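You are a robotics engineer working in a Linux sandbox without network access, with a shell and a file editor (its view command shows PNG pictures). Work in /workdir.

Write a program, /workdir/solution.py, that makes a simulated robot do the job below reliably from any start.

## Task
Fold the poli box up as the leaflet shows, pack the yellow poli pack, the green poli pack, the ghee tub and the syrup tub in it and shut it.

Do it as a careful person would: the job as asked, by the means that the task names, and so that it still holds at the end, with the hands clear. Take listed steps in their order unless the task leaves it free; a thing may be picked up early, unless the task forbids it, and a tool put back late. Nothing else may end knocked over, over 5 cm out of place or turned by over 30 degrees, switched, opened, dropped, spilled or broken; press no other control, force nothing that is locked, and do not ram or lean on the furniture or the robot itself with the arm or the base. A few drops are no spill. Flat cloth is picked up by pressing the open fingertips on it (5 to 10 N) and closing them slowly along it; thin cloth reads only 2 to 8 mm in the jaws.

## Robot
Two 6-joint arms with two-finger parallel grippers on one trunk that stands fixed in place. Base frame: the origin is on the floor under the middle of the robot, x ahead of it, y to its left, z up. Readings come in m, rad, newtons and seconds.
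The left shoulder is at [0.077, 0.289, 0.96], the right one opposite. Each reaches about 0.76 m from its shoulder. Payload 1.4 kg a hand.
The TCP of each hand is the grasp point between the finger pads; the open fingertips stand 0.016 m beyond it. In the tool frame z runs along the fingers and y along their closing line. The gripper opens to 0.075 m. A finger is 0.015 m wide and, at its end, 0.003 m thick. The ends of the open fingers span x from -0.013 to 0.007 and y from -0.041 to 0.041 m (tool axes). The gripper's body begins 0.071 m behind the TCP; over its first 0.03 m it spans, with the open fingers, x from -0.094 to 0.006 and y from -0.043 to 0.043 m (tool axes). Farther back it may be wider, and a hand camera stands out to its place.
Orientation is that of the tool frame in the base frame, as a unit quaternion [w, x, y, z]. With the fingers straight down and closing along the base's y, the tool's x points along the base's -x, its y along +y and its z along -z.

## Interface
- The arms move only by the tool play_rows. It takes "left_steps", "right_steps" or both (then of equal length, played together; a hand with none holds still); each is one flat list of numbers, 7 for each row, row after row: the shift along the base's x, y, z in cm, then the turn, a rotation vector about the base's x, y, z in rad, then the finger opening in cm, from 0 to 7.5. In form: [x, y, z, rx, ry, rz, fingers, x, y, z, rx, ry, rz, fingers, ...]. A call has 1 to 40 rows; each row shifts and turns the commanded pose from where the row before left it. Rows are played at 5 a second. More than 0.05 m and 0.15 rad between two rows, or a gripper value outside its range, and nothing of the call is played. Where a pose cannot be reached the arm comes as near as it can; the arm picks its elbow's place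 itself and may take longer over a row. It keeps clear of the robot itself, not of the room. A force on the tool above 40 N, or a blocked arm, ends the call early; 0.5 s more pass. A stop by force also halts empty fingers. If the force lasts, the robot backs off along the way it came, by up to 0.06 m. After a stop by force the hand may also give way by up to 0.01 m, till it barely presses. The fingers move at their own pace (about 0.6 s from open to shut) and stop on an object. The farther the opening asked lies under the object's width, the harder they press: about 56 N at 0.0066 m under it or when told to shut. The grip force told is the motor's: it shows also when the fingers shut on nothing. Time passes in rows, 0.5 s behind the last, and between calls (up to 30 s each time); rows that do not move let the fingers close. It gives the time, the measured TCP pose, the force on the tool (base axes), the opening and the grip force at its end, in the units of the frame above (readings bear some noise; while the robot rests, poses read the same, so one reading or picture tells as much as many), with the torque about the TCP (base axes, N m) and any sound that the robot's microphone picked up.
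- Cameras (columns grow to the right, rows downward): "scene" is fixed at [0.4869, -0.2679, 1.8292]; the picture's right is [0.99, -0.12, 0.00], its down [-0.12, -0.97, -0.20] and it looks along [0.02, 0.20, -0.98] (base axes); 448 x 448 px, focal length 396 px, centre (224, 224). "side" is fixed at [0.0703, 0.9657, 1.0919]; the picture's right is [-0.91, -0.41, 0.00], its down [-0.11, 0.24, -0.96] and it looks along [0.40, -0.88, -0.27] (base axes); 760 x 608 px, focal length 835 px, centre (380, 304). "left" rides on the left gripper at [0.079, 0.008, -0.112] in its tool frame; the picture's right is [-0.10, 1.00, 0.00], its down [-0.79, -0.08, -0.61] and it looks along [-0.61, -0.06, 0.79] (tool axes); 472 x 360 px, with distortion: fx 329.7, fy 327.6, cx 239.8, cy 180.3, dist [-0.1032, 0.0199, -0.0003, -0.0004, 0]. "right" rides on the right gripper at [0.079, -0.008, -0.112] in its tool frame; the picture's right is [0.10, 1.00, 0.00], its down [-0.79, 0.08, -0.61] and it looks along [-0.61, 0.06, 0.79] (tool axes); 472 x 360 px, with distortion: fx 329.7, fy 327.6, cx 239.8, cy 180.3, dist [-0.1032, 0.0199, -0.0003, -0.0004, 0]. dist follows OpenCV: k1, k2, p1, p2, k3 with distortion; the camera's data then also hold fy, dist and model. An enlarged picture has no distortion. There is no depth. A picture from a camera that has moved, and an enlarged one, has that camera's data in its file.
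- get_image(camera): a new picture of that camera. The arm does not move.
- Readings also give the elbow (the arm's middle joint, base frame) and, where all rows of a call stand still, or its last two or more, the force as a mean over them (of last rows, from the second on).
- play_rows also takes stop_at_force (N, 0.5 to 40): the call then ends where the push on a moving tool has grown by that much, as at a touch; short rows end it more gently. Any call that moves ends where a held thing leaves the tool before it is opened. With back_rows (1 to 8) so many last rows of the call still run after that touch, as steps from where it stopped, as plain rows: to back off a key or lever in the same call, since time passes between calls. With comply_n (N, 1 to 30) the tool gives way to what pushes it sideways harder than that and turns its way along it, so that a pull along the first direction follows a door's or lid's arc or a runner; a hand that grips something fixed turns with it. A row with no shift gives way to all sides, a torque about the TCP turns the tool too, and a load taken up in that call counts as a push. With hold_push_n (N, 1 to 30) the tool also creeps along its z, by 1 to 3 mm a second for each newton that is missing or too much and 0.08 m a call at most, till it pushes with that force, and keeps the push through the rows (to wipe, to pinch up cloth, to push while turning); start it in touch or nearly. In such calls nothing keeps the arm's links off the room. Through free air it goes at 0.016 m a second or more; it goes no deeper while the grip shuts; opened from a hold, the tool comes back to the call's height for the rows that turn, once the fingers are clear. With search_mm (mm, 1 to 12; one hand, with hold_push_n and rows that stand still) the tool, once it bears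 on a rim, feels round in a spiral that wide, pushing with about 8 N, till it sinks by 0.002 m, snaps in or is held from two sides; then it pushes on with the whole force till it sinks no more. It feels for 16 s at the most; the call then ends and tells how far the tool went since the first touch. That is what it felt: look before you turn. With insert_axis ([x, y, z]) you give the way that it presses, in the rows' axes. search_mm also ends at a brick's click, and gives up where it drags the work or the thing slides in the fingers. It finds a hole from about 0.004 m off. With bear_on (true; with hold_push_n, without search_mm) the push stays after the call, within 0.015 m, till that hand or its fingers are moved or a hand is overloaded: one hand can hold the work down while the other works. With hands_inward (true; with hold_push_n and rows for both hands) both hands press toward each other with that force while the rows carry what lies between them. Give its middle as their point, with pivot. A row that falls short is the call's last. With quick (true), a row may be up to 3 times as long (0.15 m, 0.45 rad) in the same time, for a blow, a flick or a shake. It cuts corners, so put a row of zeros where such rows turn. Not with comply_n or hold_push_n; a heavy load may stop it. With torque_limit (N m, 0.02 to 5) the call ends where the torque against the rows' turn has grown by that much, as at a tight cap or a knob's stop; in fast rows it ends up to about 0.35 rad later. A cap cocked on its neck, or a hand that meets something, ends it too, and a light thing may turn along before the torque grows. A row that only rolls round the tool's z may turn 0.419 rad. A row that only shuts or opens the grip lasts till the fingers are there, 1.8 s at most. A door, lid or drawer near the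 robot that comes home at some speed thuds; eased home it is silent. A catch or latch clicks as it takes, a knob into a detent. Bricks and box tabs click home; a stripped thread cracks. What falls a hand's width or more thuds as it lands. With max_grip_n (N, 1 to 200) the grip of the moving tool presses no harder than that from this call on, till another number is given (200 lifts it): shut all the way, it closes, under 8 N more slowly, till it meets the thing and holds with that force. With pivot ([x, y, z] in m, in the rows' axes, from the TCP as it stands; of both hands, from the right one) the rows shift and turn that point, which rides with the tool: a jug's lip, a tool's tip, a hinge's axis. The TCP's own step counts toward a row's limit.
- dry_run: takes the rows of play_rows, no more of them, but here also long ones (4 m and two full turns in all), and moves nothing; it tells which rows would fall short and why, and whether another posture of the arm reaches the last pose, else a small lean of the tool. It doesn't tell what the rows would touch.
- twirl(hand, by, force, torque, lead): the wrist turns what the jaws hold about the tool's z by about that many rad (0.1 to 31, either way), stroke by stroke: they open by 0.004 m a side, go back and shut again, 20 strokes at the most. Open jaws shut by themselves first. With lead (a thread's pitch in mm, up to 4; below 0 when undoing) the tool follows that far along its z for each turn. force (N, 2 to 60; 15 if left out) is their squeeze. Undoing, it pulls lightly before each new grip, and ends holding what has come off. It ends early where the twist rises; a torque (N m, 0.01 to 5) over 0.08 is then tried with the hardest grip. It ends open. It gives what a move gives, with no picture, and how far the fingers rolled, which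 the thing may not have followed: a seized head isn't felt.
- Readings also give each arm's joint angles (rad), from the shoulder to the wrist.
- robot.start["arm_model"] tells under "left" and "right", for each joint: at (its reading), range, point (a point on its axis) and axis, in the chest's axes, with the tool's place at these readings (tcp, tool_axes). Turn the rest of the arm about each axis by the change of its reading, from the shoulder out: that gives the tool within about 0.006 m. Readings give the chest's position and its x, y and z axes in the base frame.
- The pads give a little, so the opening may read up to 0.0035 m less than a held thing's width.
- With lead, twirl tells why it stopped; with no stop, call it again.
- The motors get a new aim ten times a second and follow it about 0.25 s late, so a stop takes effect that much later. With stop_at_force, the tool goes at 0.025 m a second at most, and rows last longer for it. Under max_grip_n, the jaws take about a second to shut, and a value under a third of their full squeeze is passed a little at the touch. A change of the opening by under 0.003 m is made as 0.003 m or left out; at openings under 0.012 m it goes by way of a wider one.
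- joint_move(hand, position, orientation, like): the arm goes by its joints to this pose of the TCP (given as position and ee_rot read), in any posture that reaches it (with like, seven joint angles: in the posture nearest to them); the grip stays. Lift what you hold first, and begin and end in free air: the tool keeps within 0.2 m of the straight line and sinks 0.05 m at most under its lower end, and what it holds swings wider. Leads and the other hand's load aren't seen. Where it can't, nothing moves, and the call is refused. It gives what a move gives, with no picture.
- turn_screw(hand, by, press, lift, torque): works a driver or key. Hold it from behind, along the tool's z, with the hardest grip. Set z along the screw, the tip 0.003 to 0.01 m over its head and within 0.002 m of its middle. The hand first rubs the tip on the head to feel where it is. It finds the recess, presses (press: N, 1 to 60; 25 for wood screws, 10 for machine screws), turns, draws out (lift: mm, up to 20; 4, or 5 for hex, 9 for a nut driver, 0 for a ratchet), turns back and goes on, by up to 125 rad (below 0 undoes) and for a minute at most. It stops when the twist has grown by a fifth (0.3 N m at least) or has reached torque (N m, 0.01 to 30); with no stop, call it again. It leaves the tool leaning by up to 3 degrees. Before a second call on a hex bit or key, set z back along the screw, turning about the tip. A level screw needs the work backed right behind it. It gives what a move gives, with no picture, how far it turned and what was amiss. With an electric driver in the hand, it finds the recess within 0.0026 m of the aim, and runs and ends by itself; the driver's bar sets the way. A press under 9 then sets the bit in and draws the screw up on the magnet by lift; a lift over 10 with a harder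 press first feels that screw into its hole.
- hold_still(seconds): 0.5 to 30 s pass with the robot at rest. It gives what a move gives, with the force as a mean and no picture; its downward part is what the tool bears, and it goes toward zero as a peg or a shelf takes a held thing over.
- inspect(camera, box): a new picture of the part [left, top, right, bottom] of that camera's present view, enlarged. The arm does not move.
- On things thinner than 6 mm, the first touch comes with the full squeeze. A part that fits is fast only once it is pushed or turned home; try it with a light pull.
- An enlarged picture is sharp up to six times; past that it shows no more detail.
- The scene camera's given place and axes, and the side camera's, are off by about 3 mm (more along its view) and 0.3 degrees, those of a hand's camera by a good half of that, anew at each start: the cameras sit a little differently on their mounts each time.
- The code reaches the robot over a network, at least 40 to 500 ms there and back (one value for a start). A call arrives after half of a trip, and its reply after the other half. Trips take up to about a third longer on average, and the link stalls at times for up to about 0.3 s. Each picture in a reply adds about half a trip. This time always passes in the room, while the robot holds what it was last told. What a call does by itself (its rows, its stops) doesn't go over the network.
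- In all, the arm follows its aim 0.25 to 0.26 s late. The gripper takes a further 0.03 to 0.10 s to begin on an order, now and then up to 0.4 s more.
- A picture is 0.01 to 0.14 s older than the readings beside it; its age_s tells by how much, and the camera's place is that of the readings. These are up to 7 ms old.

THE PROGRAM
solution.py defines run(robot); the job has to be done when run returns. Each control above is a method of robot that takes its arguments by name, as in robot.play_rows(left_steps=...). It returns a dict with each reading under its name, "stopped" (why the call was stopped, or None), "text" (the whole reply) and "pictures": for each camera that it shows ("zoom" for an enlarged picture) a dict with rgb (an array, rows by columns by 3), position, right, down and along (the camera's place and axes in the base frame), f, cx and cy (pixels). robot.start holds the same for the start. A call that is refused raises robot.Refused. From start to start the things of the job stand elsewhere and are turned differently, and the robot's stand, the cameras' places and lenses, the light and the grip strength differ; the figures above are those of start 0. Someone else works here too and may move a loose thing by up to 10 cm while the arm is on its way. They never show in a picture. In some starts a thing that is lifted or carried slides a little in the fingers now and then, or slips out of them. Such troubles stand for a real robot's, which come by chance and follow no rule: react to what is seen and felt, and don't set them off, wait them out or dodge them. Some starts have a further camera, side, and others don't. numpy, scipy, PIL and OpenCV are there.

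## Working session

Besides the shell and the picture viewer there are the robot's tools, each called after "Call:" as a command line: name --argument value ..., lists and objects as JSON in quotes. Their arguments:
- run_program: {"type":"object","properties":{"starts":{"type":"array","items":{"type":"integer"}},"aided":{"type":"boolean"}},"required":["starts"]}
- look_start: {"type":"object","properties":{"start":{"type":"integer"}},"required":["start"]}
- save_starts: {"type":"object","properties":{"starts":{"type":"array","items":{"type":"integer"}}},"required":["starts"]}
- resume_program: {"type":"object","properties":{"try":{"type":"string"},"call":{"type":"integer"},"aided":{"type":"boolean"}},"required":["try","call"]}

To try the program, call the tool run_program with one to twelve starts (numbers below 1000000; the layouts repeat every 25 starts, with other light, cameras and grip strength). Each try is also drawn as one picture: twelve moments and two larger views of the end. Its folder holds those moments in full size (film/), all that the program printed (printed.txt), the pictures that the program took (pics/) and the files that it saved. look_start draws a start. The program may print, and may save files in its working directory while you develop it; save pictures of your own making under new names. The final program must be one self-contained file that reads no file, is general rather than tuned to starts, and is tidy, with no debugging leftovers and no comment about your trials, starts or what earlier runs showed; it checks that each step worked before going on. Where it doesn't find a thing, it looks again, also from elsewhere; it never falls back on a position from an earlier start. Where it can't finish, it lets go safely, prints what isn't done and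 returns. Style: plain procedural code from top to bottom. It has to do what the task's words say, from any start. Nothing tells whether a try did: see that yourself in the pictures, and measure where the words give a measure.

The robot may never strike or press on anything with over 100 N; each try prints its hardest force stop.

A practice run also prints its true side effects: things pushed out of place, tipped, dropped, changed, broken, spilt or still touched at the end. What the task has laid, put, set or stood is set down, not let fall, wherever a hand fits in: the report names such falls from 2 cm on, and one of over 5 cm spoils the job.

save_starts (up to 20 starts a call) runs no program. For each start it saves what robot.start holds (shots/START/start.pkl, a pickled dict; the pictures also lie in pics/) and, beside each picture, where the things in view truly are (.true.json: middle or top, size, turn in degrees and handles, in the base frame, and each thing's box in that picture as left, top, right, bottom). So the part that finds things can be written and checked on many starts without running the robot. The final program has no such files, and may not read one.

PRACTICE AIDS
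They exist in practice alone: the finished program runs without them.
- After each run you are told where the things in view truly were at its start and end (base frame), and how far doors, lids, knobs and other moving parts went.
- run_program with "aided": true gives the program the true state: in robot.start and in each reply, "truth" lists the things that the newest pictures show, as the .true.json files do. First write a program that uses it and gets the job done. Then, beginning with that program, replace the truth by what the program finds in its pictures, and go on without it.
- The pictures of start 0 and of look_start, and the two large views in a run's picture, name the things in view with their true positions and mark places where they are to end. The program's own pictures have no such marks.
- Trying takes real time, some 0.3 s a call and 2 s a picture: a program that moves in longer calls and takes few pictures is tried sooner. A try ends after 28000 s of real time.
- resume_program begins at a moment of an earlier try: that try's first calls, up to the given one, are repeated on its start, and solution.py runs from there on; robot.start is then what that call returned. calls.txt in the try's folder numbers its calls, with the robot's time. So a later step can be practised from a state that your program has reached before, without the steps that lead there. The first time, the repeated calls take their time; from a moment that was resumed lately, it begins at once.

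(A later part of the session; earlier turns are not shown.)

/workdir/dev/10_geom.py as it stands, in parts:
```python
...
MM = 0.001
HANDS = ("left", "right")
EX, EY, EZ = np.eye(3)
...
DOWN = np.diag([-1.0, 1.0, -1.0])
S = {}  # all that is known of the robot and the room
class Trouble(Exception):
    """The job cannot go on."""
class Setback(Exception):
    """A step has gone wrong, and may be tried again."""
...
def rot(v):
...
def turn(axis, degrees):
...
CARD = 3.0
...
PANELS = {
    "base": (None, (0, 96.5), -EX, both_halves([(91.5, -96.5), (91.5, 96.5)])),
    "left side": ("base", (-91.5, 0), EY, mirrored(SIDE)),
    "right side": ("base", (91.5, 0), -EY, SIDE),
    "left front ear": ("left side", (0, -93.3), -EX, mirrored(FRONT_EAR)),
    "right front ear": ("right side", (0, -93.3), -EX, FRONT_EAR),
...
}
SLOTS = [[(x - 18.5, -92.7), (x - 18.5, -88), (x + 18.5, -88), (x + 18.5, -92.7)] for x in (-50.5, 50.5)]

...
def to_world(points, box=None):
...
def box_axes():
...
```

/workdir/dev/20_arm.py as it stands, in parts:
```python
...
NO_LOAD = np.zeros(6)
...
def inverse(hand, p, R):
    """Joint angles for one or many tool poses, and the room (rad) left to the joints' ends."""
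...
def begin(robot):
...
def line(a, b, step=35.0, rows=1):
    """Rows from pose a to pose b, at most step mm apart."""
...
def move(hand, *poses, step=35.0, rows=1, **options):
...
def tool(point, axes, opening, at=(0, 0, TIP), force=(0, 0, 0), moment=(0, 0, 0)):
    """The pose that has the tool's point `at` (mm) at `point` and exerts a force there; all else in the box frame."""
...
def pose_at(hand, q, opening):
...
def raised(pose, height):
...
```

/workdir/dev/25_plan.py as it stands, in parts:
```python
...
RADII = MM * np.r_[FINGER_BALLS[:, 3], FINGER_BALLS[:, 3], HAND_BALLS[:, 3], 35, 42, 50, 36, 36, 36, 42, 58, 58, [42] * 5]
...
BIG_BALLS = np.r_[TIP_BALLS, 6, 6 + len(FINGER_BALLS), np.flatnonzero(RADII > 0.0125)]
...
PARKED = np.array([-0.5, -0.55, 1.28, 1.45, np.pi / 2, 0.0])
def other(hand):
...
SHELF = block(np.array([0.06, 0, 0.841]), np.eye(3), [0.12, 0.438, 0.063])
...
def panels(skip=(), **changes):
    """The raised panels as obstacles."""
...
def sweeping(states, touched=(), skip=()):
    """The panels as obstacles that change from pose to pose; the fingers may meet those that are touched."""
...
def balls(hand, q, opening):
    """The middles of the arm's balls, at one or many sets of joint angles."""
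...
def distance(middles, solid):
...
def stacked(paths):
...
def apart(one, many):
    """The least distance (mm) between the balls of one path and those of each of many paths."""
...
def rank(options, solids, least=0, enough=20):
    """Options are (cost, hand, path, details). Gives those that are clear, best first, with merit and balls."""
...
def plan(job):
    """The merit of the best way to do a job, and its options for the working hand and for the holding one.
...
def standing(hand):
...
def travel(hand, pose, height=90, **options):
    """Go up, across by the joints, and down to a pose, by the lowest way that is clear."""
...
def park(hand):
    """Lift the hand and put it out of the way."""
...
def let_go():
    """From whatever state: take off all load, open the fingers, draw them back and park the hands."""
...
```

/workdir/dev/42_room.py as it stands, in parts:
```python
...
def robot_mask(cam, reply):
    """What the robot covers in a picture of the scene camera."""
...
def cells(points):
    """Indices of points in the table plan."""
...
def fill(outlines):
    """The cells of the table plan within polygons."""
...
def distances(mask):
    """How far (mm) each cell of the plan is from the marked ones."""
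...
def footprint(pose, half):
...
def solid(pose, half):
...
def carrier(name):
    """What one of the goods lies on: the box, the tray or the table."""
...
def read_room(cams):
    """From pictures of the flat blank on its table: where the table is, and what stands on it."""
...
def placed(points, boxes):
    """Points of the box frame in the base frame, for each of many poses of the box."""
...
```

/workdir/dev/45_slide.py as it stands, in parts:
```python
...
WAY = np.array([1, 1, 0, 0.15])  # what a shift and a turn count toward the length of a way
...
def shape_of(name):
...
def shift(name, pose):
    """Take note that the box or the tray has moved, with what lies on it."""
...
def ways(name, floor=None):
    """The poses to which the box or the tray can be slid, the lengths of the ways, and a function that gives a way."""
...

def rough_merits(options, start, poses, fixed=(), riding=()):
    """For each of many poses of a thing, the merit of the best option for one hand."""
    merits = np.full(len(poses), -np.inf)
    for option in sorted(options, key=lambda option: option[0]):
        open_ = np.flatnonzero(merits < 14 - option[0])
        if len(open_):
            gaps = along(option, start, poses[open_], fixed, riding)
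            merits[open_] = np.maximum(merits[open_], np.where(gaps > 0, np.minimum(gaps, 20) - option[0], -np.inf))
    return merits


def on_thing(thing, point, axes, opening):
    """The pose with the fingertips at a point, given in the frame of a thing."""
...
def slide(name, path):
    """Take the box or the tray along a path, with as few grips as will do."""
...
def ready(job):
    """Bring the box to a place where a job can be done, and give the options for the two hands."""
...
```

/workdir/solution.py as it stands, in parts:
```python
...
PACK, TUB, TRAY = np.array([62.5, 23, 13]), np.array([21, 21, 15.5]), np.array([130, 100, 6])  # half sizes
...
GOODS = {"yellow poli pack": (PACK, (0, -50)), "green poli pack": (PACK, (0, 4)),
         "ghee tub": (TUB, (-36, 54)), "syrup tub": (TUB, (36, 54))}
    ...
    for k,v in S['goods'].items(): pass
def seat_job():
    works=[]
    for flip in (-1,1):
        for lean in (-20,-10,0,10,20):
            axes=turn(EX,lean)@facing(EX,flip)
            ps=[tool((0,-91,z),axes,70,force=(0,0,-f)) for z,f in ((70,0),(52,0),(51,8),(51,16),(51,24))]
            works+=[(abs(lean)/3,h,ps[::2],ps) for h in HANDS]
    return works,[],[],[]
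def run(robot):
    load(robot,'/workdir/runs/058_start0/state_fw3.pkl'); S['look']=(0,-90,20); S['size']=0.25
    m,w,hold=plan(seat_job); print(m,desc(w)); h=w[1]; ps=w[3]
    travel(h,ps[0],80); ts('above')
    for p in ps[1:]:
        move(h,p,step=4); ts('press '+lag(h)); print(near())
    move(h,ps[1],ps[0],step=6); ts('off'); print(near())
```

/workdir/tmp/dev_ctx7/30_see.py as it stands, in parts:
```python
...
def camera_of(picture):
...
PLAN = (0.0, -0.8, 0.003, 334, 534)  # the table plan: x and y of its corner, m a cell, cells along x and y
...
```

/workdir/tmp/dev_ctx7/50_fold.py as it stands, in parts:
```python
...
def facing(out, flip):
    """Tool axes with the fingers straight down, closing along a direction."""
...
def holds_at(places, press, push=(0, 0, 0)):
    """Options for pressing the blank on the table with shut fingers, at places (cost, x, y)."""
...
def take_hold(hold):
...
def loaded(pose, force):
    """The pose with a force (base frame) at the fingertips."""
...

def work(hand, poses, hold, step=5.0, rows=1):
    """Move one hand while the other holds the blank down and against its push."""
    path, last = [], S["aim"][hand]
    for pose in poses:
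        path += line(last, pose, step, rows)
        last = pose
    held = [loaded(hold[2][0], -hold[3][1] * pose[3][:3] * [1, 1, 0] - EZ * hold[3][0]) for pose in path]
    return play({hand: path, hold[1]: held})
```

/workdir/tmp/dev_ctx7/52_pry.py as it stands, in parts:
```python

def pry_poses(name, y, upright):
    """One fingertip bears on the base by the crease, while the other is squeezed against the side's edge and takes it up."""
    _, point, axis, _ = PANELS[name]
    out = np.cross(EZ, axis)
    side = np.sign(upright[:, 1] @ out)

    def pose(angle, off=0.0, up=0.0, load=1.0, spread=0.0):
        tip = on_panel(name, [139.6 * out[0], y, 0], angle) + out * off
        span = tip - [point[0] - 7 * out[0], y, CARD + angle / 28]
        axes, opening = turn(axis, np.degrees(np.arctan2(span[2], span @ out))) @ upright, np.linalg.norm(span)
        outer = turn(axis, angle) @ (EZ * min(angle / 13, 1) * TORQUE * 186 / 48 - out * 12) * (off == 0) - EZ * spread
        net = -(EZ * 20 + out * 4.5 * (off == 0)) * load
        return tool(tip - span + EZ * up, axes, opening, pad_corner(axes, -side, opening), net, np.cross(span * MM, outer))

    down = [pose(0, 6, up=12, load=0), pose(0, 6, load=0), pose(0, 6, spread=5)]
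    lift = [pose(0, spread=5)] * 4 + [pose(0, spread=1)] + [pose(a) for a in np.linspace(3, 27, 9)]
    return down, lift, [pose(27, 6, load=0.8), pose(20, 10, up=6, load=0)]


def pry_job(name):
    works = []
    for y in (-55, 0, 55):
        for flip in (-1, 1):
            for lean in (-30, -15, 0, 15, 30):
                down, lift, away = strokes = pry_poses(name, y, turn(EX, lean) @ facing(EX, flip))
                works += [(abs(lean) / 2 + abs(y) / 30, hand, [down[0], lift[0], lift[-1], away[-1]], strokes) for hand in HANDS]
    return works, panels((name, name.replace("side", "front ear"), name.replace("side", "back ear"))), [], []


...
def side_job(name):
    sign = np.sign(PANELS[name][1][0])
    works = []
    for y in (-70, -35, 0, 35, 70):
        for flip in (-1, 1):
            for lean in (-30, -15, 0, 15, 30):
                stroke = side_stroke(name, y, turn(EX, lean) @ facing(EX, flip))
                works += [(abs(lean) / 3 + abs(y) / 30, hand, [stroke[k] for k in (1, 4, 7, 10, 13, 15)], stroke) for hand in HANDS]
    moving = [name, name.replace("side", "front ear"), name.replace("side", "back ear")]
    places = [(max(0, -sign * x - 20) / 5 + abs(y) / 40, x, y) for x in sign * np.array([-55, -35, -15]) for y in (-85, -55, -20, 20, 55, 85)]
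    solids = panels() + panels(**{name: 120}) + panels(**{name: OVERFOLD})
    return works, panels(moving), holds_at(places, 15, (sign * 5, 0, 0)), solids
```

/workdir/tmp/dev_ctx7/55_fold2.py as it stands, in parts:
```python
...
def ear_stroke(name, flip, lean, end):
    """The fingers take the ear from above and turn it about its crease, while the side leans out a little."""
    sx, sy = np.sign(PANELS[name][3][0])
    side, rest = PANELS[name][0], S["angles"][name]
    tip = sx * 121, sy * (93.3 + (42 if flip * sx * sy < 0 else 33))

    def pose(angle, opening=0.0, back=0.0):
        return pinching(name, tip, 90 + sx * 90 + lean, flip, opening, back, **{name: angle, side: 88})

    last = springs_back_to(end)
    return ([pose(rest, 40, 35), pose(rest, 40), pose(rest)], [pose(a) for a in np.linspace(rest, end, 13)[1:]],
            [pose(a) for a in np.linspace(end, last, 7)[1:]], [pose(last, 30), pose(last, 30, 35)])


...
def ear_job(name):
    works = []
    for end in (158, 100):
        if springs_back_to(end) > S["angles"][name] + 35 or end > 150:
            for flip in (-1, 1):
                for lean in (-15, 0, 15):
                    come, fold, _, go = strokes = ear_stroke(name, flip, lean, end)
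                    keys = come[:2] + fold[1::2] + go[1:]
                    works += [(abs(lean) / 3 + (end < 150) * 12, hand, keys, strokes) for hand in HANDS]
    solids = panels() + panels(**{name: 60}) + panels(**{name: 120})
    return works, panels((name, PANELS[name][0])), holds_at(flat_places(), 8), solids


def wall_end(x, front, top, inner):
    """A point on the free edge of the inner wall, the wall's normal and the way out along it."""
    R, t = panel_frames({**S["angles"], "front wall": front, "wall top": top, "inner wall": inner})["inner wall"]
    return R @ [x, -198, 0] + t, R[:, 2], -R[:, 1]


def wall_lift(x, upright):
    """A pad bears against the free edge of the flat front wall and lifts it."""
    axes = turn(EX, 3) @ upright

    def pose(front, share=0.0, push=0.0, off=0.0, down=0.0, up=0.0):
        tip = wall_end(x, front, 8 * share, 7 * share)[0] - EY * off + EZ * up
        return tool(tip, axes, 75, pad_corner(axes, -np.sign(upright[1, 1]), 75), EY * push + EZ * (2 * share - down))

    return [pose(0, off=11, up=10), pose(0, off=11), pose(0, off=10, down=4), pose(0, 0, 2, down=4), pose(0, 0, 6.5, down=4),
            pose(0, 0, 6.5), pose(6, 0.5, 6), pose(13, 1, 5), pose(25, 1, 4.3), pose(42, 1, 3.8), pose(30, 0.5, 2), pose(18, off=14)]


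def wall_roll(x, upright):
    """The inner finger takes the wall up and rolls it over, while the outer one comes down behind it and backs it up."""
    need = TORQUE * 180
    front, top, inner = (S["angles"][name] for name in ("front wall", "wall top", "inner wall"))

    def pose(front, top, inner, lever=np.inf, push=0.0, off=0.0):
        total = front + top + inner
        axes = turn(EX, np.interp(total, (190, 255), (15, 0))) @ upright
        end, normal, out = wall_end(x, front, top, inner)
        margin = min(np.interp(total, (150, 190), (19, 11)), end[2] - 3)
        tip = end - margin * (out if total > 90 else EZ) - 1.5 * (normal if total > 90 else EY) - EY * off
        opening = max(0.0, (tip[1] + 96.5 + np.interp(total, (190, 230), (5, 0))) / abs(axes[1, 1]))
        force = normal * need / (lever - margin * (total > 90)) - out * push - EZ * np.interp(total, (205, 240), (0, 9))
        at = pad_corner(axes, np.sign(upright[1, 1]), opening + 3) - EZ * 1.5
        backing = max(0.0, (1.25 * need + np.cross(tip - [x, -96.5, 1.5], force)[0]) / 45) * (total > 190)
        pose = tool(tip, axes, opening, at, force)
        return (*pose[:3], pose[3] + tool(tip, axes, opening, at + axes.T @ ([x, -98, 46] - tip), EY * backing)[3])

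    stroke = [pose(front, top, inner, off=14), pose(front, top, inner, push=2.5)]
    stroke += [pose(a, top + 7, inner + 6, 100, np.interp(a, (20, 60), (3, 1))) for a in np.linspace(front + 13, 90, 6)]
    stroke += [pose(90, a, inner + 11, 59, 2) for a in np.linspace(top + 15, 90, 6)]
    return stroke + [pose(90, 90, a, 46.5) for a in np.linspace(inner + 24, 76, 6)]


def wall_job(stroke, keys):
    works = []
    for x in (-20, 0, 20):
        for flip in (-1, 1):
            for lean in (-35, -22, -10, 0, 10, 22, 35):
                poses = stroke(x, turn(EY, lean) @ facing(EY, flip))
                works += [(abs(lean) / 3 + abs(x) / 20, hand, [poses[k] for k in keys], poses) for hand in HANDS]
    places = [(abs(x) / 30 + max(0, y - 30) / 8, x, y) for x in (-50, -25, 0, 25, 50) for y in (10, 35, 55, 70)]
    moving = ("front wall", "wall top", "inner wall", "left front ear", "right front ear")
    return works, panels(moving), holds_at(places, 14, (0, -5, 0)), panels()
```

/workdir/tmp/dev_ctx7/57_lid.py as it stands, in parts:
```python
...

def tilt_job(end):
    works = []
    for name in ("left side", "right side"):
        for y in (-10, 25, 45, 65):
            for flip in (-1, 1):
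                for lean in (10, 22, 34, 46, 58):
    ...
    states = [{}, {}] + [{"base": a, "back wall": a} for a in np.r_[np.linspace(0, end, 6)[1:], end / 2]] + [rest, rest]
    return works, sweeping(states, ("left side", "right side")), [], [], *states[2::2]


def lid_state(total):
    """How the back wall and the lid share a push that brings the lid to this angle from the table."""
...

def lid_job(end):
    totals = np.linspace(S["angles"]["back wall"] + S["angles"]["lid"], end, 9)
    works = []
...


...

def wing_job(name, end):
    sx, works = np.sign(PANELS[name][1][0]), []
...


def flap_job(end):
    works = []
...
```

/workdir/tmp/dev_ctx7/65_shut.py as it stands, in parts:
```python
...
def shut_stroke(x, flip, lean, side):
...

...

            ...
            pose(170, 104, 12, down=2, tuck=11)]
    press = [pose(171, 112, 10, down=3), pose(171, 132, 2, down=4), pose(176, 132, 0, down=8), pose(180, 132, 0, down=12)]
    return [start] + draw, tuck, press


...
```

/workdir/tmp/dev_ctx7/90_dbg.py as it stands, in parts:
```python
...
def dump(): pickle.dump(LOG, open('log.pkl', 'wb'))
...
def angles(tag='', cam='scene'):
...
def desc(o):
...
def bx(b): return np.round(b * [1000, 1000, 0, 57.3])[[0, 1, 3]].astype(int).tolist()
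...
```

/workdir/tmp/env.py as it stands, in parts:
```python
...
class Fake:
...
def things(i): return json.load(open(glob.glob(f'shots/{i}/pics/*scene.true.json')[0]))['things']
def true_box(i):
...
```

```bash
cd /workdir; python3 - <<'EOF'
s=open('dev/50_fold.py').read()
old=s[s.index("def work(hand"):]
new='''def work(hand, poses, hold, step=5.0):
    """Move one hand while the other holds the blank down and against its push."""
    path, last = [], S["aim"][hand]
    for pose in poses:
        path += line(last, pose, step)
        last = pose
    held = [loaded(hold[2][0], -hold[3][1] * pose[3][:3] * [1, 1, 0] - EZ * hold[3][0]) for pose in path]
    play({hand: path, hold[1]: held})


def pinch_and_turn(hand, strokes, hold, dwell=0.0):
    come, fold, back, go = strokes[:4]
    if hold:
        take_hold(hold)
    travel(hand, come[0], 80)
    move(hand, come[1], step=8)
    play({hand: [come[2]] * 4})
    if not 0.8 < gap(hand) < 7:
        raise Setback("the pinch missed")
    move(hand, *fold, step=10)
    if dwell:
        S["reply"] = S["robot"].hold_still(seconds=dwell)
    move(hand, *back, step=10)
    play({hand: [go[0]] * 3})
    move(hand, go[1], step=12)


def attempt(job, action, names):
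    """Do a job once, get the hands clear, and see how the panels of these names have come to rest."""
    print(action.__name__, names[0])
    try:
        (_, hand, _, strokes), hold = ready(job)
        S["angles"].update(action(names[0], hand, strokes, hold))
        park(hand)
        park(other(hand))
    except Setback as reason:
        print("setback:", reason)
        let_go()
    look_at("box", names)


def handiest(names, least, job):
    """One after the other, the panel that is easiest to work on of those that do not yet rest at the least angle."""
    for tries in range(3 * len(names) + 3):
        left = [name for name in names if S["angles"][name] < least - tries // len(names)]
        if not left:
            return
        yield max(left, key=lambda name: plan(lambda: job(name))[0]) if left[1:] else left[0]
    raise Trouble("the " + left[0] + " will not stay folded")
'''
s=s.replace(old,new)
open('dev/50_fold.py','w').write(s)

s=open('dev/52_pry.py').read()
s+='''

def pry(name, hand, strokes, hold):
    down, lift, away = strokes
    travel(hand, down[0], 70)
    move(hand, *down[1:], step=6)
    play({hand: [(p, R, 0.0, load) for p, R, _, load in lift]}, max_grip_n=14)
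    S["aim"][hand] = (*S["aim"][hand][:2], gap(hand), S["aim"][hand][3])
    move(hand, *away, step=10, max_grip_n=200)
    return {name: 7.0}


def lift_side(name, hand, stroke, hold):
    take_hold(hold)
    travel(hand, stroke[0], 60)
    work(hand, stroke[1:16], hold)
    work(hand, stroke[16:], hold, 8)
    return {name: 87.0, **dict.fromkeys(ears_of(name), -15.0)}


def fold_sides():
    for name in handiest(SIDES, 84, side_job):
        if S["angles"][name] < 12:
            attempt(lambda: pry_job(name), pry, [name])
        attempt(lambda: side_job(name), lift_side, [name, *ears_of(name)])
'''
s=s.replace('''panels((name, name.replace("side", "front ear"), name.replace("side", "back ear"))), [], []''','''panels((name, *ears_of(name))), [], []''')
s=s.replace('''    moving = [name, name.replace("side", "front ear"), name.replace("side", "back ear")]
''','').replace("panels(moving), holds_at(places, 15","panels((name, *ears_of(name))), holds_at(places, 15")
s=s.replace('''

def pry_poses(''','''

def ears_of(side):
    return [name for name in PANELS if PANELS[name][0] == side]


def pry_poses(''',1)
open('dev/52_pry.py','w').write(s)

s=open('dev/10_geom.py').read()
s=s.replace("SLOTS = [[",'''SIDES, WINGS = ("left side", "right side"), ("left lid wing", "right lid wing")
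EARS = [name for name in PANELS if name.endswith("ear")]
FRONT, BACK = ("front wall", "wall top", "inner wall"), ("back wall", "lid")
SLOTS = [[''')
open('dev/10_geom.py','w').write(s)
s=open('dev/45_slide.py').read()
s=s.replace('("left side", "right side")','SIDES')
open('dev/45_slide.py','w').write(s)

s=open('dev/55_fold2.py').read()
s=s.replace("[pose(last, 30), pose(last, 30, 35)])","[pose(last, 30), pose(last, 30, 35)], last)")
s=s.replace("come, fold, _, go = strokes = ear_stroke","come, fold, _, go, _ = strokes = ear_stroke")
s=s.replace('''def wall_end(x,''','''def roll_ear(name, hand, strokes, hold):
    pinch_and_turn(hand, strokes, hold)
    return {name: min(strokes[4], 84.0)}


def fold_ears():
    for name in handiest(EARS, 80, ear_job):
        attempt(lambda: ear_job(name), roll_ear, [name])


def wall_end(x,''')
s=s.replace("def wall_lift(","def wall_lift_stroke(").replace("def wall_roll(","def wall_roll_stroke(")
s=s.replace('''    moving = ("front wall", "wall top", "inner wall", "left front ear", "right front ear")
    return works, panels(moving),''','''    return works, panels((*FRONT, "left front ear", "right front ear")),''')
s+='''

def seat_job():
    works = []
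    for flip in (-1, 1):
        for lean in (-30, -15, 0, 15, 30):
            axes = turn(EX, lean) @ facing(EX, flip)
            poses = [tool((0, -92, z + abs(lean) / 12), axes, 70, force=-EZ * force) for z, force in ((72, 0), (52, 0), (51, 24))]
            works += [(abs(lean) / 2, hand, poses, poses) for hand in HANDS]
    return works, panels(FRONT), [], []


def lift_wall(name, hand, stroke, hold):
    take_hold(hold)
    travel(hand, stroke[0], 60)
    work(hand, stroke[1:], hold)
    return {name: 18.0}


def roll_wall(name, hand, stroke, hold):
    take_hold(hold)
    travel(hand, stroke[0], 70)
    work(hand, stroke[1:], hold)
    p, R, _, load = stroke[-1]
    play({hand: [(p, R, 0.0, load)] * 7}, max_grip_n=40)
    if not 6 < gap(hand) < 12:
        raise Setback("the front wall has not closed")
    move(hand, (p, R, 30.0, NO_LOAD), rows=4, max_grip_n=200)
    return dict.fromkeys(FRONT, 90.0)


def seat_tabs(name, hand, poses, hold):
    travel(hand, poses[0], 80)
    move(hand, *poses[1:], *poses[1::-1], step=5)
    return dict.fromkeys(FRONT, 90.0)


def fold_front():
    for _ in range(7):
        total = sum(S["angles"][name] for name in FRONT)
        if total < 12:
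            attempt(lambda: wall_job(wall_lift_stroke, (0, 4, 9)), lift_wall, FRONT[:1])
        elif total < 255:
            attempt(lambda: wall_job(wall_roll_stroke, (0, 4, 7, 10, 13, 16, 19)), roll_wall, FRONT)
        else:
            attempt(seat_job, seat_tabs, FRONT)
            if S["clicks"] >= 2:
                return
    raise Trouble("the front wall's tabs are not home")
'''
open('dev/55_fold2.py','w').write(s)

s=open('dev/57_lid.py').read()
s=s.replace('for name in ("left side", "right side"):','for name in SIDES:').replace('sweeping(states, ("left side", "right side"))','sweeping(states, SIDES)')
s=s.replace("def tilt_job(end):","def tilt_job(end=70):").replace("def lid_job(end):","def lid_job(end=130):").replace("def wing_job(name, end):","def wing_job(name, end=164):").replace("def flap_job(end):","def flap_job(end=95):")
s+='''

def tilt_box(name, hand, strokes, hold):
    pinch_and_turn(hand, strokes, hold)
    return {"back wall": 22.0}


def push_lid(name, hand, strokes, hold):
    push, back = strokes
    take_hold(hold)
    travel(hand, push[0], 110)
    work(hand, push[1:] + back, hold, 10)
    return {"back wall": 40.0, "lid": 16.0}


def roll_wing(name, hand, strokes, hold):
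    pinch_and_turn(hand, strokes, hold, 5.0)
    return {name: 93.0, "lid flap": -7.0}


def roll_flap(name, hand, strokes, hold):
    pinch_and_turn(hand, strokes, hold)
    return {name: 50.0}


def fold_lid():
    for name in handiest(["back wall"], 14, None):
        attempt(tilt_job, tilt_box, BACK)
    for name in handiest(["back wall"], 32, None):
        attempt(lid_job, push_lid, BACK)
    for name in handiest(WINGS, 89, wing_job):
        attempt(lambda: wing_job(name), roll_wing, [name, "lid flap"])
    for name in handiest(["lid flap"], 43, None):
        attempt(flap_job, roll_flap, [name])
'''
open('dev/57_lid.py','w').write(s)

s=open('dev/65_shut.py').read()
s+='''

def shut_lid(name, hand, strokes, hold):
    draw, tuck, press = strokes
    backing = (*hold[2][0][:3], NO_LOAD)
    behind = (backing[0] + box_axes()[:, 1] * 0.02, *backing[1:])
    travel(hand, draw[0], 200)
    move(hand, *draw[1:], step=10)
    S["angles"].update(lid_state(160))
    travel(other(hand), behind, 110)
    move(other(hand), backing, step=5)
    work(hand, tuck + press, hold)
    move(hand, (*press[-1][:3], NO_LOAD), raised(press[-1], 110), step=6)
    move(other(hand), backing, behind, step=5)
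    return {"back wall": 89.0, "lid": 92.0, "lid flap": 87.0}


def shut_box():
    for _ in range(4):
        attempt(shut_job, shut_lid, (*BACK, "lid flap"))
        if S["angles"]["back wall"] + S["angles"]["lid"] > 170:
            return
    raise Trouble("the lid does not stay shut")


def tray_home():
    """Put the tray back where it stood; if the box is in the way, slide that off first."""
    def off(poses):
        return np.linalg.norm((poses - S["home"]) * WAY, axis=-1)

    for _ in range(4):
        if off(S["tray"]) < 0.018:
            return
        try:
            trays, _, route = ways("tray")
            if off(trays).min() > 0.025:
                boxes, lengths, route = ways("box")
                lane = distances(fill([footprint(S["tray"] + (S["home"] - S["tray"]) * s, TRAY) for s in np.linspace(0, 1, 9)]))
                room = np.minimum(lane[cells(placed(shape_of("box"), boxes))].min(1), 25)
                slide("box", route(boxes[(room - 30 * lengths).argmax()]))
            else:
                slide("tray", np.vstack([route(S["home"])[:-1], S["home"]]))
        except Setback as reason:
            print("setback:", reason)
            let_go()
            look_at("box")
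            look_at("tray")
    if off(S["tray"]) > 0.04:
        raise Trouble("the tray is not back in its place")
'''
s=s.replace("pose(180, 132, 0, down=12)]","pose(180, 132, 0, down=8)]").replace("pose(176, 132, 0, down=8)","pose(176, 132, 0, down=6)")
open('dev/65_shut.py','w').write(s)
EOF
cat > dev/60_pack.py <<'EOF'


# ---------------------------------------------------------------- packing

GRIP_HEIGHT = 10.0  # of the fingertips above the bottom of what they hold
TILTS = (-25, -14, 0, 14, 28)


def pick_options(name, hands=HANDS):
    half, options = GOODS[name][0], []
    for tilt in TILTS:
        for yaw, sway in [(y, s) for y in (0, 180) for s in (-9, 0, 9)] if half is PACK else [(y, 0) for y in range(0, 360, 30)]:
            axes = turn(EZ, yaw) @ turn(EX, sway) @ turn(EY, tilt) @ DOWN
            grip = on_thing(S["goods"][name], EZ * GRIP_HEIGHT, axes, 2 * half[1] + 20)
            options += [(abs(tilt) / 4 + abs(sway), hand, [raised(grip, 95), grip], tilt) for hand in hands]
    return options


def goal(name, quarter):
    """Where a thing is to lie, with the rows in the box turned by so many right angles."""
    return np.r_[to_world(turn(EZ, 90 * quarter) @ [*GOODS[name][1], CARD]), S["box"][3] + quarter * np.pi / 2]


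def place_options(name, quarters, hands=HANDS, tilts=TILTS):
    half, options = GOODS[name][0], []
    for tilt in tilts:
        for quarter in quarters:
            for yaw in (0, 180) if half is PACK else (90, 270):
                axes = turn(EZ, yaw) @ turn(EY, max(tilt, -18)) @ DOWN
                grip = on_thing(goal(name, quarter), EZ * GRIP_HEIGHT, axes, 2 * half[1] + 7)
                options += [(0, hand, [raised(grip, 95), grip], (tilt, quarter)) for hand in hands]
    return options


def others(name):
    return [solid(pose, GOODS[k][0]) for k, pose in S["goods"].items() if k != name]


def pack_plan(name):
    """The merit of the best way to take a thing and lay it in the box, and the two options."""
    picks, places = rank(pick_options(name), panels() + others(name), enough=10), rank(place_options(name, S["quarters"]), panels(), enough=4)
    pairs = [(a[0] + b[0], a[1], b[1]) for a in picks for b in places if a[1][1] == b[1][1] and a[1][3] == b[1][3][0]]
    return max(pairs, key=lambda pair: pair[0], default=(-np.inf, None, None))


def spread(poses, merits, count):
    """Indices of the best poses that lie well apart."""
    merits, chosen = merits.copy(), []
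    while len(chosen) < count and np.isfinite(merits.max()):
        chosen.append(merits.argmax())
        merits[np.linalg.norm((poses - poses[chosen[-1]]) * WAY, axis=1) < 0.035] = -np.inf
    return np.array(chosen, int)


def bring_together(names):
    """Slide the box and the tray to where one hand can take the things of these names from the one to the other."""
    def picking(trays, hand):
        merits = np.array([rough_merits(pick_options(k, [hand]), S["tray"], trays, [], others(k), 10) if carrier(k) == "tray"
                           else np.zeros(len(trays)) for k in names])
        return merits[0] + np.maximum(merits[1:], -12).sum(0) / 2

    boxes, box_ways, box_route = ways("box")
    trays, tray_ways, _ = ways("tray", distances(np.zeros(PLAN[3:], bool)).clip(0, 999))
    boxes, box_ways, trays, tray_ways = boxes[::3], box_ways[::3], trays[::3], tray_ways[::3]
    boxes, box_ways = np.vstack([S["box"], boxes]), np.r_[0, box_ways + 0.15]
    low = shape_of("box")
    best = (-np.inf, None, None)
    for hand in HANDS:
        placing = np.max([np.min([rough_merits(place_options(k, [quarter], [hand], (-14, 0)), S["box"], boxes, [], panels(), 4)
                                  for k in names], 0) for quarter in S["quarters"]], 0) * 2 - 15 * box_ways
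        taking = picking(trays, hand) - 15 * tray_ways
        chosen = spread(trays, taking, 250)
        for k in spread(boxes, placing, 250) if len(chosen) else []:
            points = to_world(low[low[:, 2] < 70], boxes[k])[:, None] - trays[chosen, :3]
            c, s = np.cos(trays[chosen, 3]), np.sin(trays[chosen, 3])
            gaps = np.maximum(np.abs(points[..., 0] * c + points[..., 1] * s) / MM - TRAY[0],
                              np.abs(points[..., 1] * c - points[..., 0] * s) / MM - TRAY[1]).min(0)
            total = np.where(gaps > 16, placing[k] + taking[chosen] + np.minimum(gaps, 40) / 8, -np.inf)
            best = max(best, (total.max(), boxes[k], hand), key=lambda entry: entry[0])
    if best[1] is None:
        raise Setback("no hand can reach both the box and the " + names[0])
    slide("box", box_route(best[1]))
    trays, lengths, route = ways("tray")
    start, best, merits = S["tray"], (pack_plan(names[0])[0], S["tray"]), picking(trays, best[2]) - 15 * lengths
    for k in spread(trays, merits, 25):
        shift("tray", trays[k])
        merit = pack_plan(names[0])[0]
        shift("tray", start)
        if merit > best[0] + 2:
            best = merit, trays[k]
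        if best[0] > 2:
            break
    slide("tray", route(best[1]))


def pack_one(name, pick, place):
    hand, (above, grip) = pick[1:3]
    travel(hand, above)
    move(hand, grip, step=8)
    play({hand: [(*grip[:2], 0.0, NO_LOAD)] * 7}, max_grip_n=12)
    move(hand, (*above[:2], 0.0, NO_LOAD), step=10, carrying=True)
    if abs(gap(hand) - 2 * GOODS[name][0][1]) > 6:
        raise Setback("the " + name + " is not in the hand")
    above, grip = place[2]
    travel(hand, (*above[:2], 0.0, NO_LOAD), 100, carrying=True)
    move(hand, (*grip[:2], 0.0, NO_LOAD), step=6, carrying=True)
    play({hand: [grip] * 3}, max_grip_n=200)
    move(hand, above, step=8)
    S["goods"][name], S["quarters"] = goal(name, place[3][1]), [place[3][1]]
    park(hand)


def pack_goods():
    for _ in range(12):
        left = [name for name in GOODS if name not in S["packed"]]
        if not left:
            return
        print("packing the", left[0])
        try:
            if pack_plan(left[0])[0] < 0:
                bring_together(left)
            merit, pick, place = pack_plan(left[0])
            print("  merit %.0f" % merit, desc(pick), desc(place))
            if pick:
                pack_one(left[0], pick, place)
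        except Setback as reason:
            print("setback:", reason)
            let_go()
        look_at("goods")
        S["packed"] = [name for name in GOODS if carrier(name) == "box"]
    raise Trouble("the " + left[0] + " is not packed")
EOF
python3 - <<'EOF'
s=open('/workdir/dev/45_slide.py').read()
s=s.replace("def rough_merits(options, start, poses, fixed=(), riding=()):","def rough_merits(options, start, poses, fixed, riding, enough=20):")
s=s.replace("open_ = np.flatnonzero(merits < 14 - option[0])","open_ = np.flatnonzero(merits < 0.7 * enough - option[0])").replace("np.minimum(gaps, 20) - option[0], -np.inf))","np.minimum(gaps, enough) - option[0], -np.inf))")
open('/workdir/dev/45_slide.py','w').write(s)
EOF
cat > tmp/ideal.py <<'EOF'
exec(open('/workdir/tmp/env.py').read())
import traceback
def look_at(name,names=()): pass
def setup_ideal(i):
    f=Fake(i); begin(f); S['box']=true_box(i); c=camera_of(f.start['pictures']['scene']); c['hidden']=robot_mask(c,f.start); cams=[c]
    g=sorted(glob.glob(f'runs/053_start{i}/state_cal.pkl'))
    if g:
        d=pickle.load(open(g[-1],'rb'))[0]
        if 'first' in d: cams.append(d['scene'])
    read_room(cams); T=things(i)
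    pk=[t for t in T if t['name']=='poli pack']; tb=[t for t in T if 'tub' in t['name']]
    tr=[t for t in T if t['name']=='order tray']
    if tr: S['tray']=np.r_[tr[0]['centre'][:2],.74,np.radians(tr[0]['yaw']+90*(tr[0]['size'][1]>tr[0]['size'][0]))]
    S['home']=S['tray'].copy()
    if len(pk)==2 and len(tb)==2:
        pk.sort(key=lambda a:-np.linalg.norm(np.array(a['centre'])-np.mean([t['centre'] for t in tb],0)))
        for n,t in zip(list(GOODS)[:2]+[t['name'] for t in tb],pk+tb): S['goods'][n]=np.r_[t['centre'][:2],.744,np.radians(t['yaw'])]
    else:
        print('goods guessed'); sg=1 if (rot(EZ*S['tray'][3])@EX)[0]>0 else -1
        for n,(x,y) in zip(GOODS,((85,0),(0,0),(-82,45),(-82,-45))): S['goods'][n]=np.r_[to_world((sg*x,y,4),S['tray']),S['tray'][3]+np.pi/2]
    for h in HANDS: S['aim'][h]=pose_at(h,PARKED,75.)
    class R:
        def hold_still(s,**k): return S['reply']
    S['robot']=R(); S['unsure']=set(); S['clicks']=2; S['rows']=0
def play(paths,carrying=False,**o):
    S['rows']+=max(map(len,paths.values()))
    B={}
    for h,path in paths.items():
        p,R,op,load=(a[0] for a in stacked([path])); q,room=inverse(h,p,R); B[h]=balls(h,q,op); fn=traceback.extract_stack()[-2:-6:-1]
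        where='/'.join(f.name for f in fn)
        if room.min()<0.005: print('   !! reach',h,where,int(room.argmin()),len(path),np.degrees(q[room.argmin()]).round())
        for n,sol in {'shelf':SHELF,**S['room']}.items():
            d=distance(B[h],sol).min()/MM
            if d<-2: print('   !! hit',n,h,where,round(d))
        S['aim'][h]=path[-1]
    for h in HANDS: B.setdefault(h,standing(h)[0])
    n=max(len(b) for b in B.values()); a,b=(B[h][np.minimum(np.arange(n),len(B[h])-1)][:,BIG_BALLS] for h in HANDS)
    d=(np.linalg.norm(a[:,:,None]-b[:,None],axis=-1)-RADII[BIG_BALLS][:,None]-RADII[BIG_BALLS]).min()/MM
    if d<-2: print('   !! arms',where,round(d))
def gap(h):
    n=traceback.extract_stack()[-2].name
    return {'roll_wall':8.5,'pack_one':44,'pry':55}.get(n,2.)
def read_pose(h): return S['sent'][h]
def dump_state(i,tag): pickle.dump({k:v for k,v in S.items() if k not in('robot','reply')},open(f'tmp/ideal/{i}_{tag}.pkl','wb'))
STAGES=['fold_sides','fold_ears','fold_front','fold_lid','pack_goods','shut_box','tray_home']
def go(i,first=0,last=7):
    setup_ideal(i)
    if first: S.update(pickle.load(open(f'tmp/ideal/{i}_{first}.pkl','rb')))
    print('=== layout',i,bx(S['box']),bx(S['tray']))
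    for k in range(first,last):
        t=time.time()
        try: globals()[STAGES[k]]()
        except Trouble as e: print('TROUBLE',e); return
        print('--',STAGES[k],'%.0fs'%(time.time()-t),'rows',S['rows'],flush=True); dump_state(i,k+1)
    print('DONE',i)
if __name__=='__main__' and len(sys.argv)>3:
    for i in sys.argv[3:]:
        sys.stdout=open(f'tmp/ideal/{i}.txt','w',buffering=1)
        try: go(int(i),int(sys.argv[1]),int(sys.argv[2]))
        except Exception: traceback.print_exc(file=sys.stdout)
EOF
mkdir -p tmp/ideal; export OMP_NUM_THREADS=1 OPENBLAS_NUM_THREADS=1; (timeout 500 python3 tmp/ideal.py 0 7 0 & timeout 500 python3 tmp/ideal.py 0 7 24; wait); cat tmp/ideal/0.txt tmp/ideal/24.txt
```

```text
Traceback (most recent call last):
  File "/workdir/tmp/ideal.py", line 59, in <module>
    try: go(int(i),int(sys.argv[1]),int(sys.argv[2]))
         ~~^^^^^^^^^^^^^^^^^^^^^^^^^^^^^^^^^^^^^^^^^^
  File "/workdir/tmp/ideal.py", line 47, in go
    setup_ideal(i)
    ~~~~~~~~~~~^^^
  File "/workdir/tmp/ideal.py", line 5, in setup_ideal
    f=Fake(i); begin(f); S['box']=true_box(i); c=camera_of(f.start['pictures']['scene']); c['hidden']=robot_mask(c,f.start); cams=[c]
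               ~~~~~^^^
  File "dev/20_arm.py", line 119, in begin
    rebase(hand)
    ~~~~~~^^^^^^
  File "dev/20_arm.py", line 105, in rebase
    S["sent"][hand], S["lead"][hand] = read_pose(hand), np.zeros(6)
                                       ~~~~~~~~~^^^^^^
  File "/workdir/tmp/ideal.py", line 43, in read_pose
    def read_pose(h): return S['sent'][h]
                             ~~~~~~~~~^^^
KeyError: 'left'
Traceback (most recent call last):
  File "/workdir/tmp/ideal.py", line 59, in <module>
    try: go(int(i),int(sys.argv[1]),int(sys.argv[2]))
         ~~^^^^^^^^^^^^^^^^^^^^^^^^^^^^^^^^^^^^^^^^^^
  File "/workdir/tmp/ideal.py", line 47, in go
    setup_ideal(i)
    ~~~~~~~~~~~^^^
  File "/workdir/tmp/ideal.py", line 5, in setup_ideal
    f=Fake(i); begin(f); S['box']=true_box(i); c=camera_of(f.start['pictures']['scene']); c['hidden']=robot_mask(c,f.start); cams=[c]
               ~~~~~^^^
  File "dev/20_arm.py", line 119, in begin
    rebase(hand)
    ~~~~~~^^^^^^
  File "dev/20_arm.py", line 105, in rebase
    S["sent"][hand], S["lead"][hand] = read_pose(hand), np.zeros(6)
                                       ~~~~~~~~~^^^^^^
  File "/workdir/tmp/ideal.py", line 43, in read_pose
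    def read_pose(h): return S['sent'][h]
                             ~~~~~~~~~^^^
KeyError: 'left'
```

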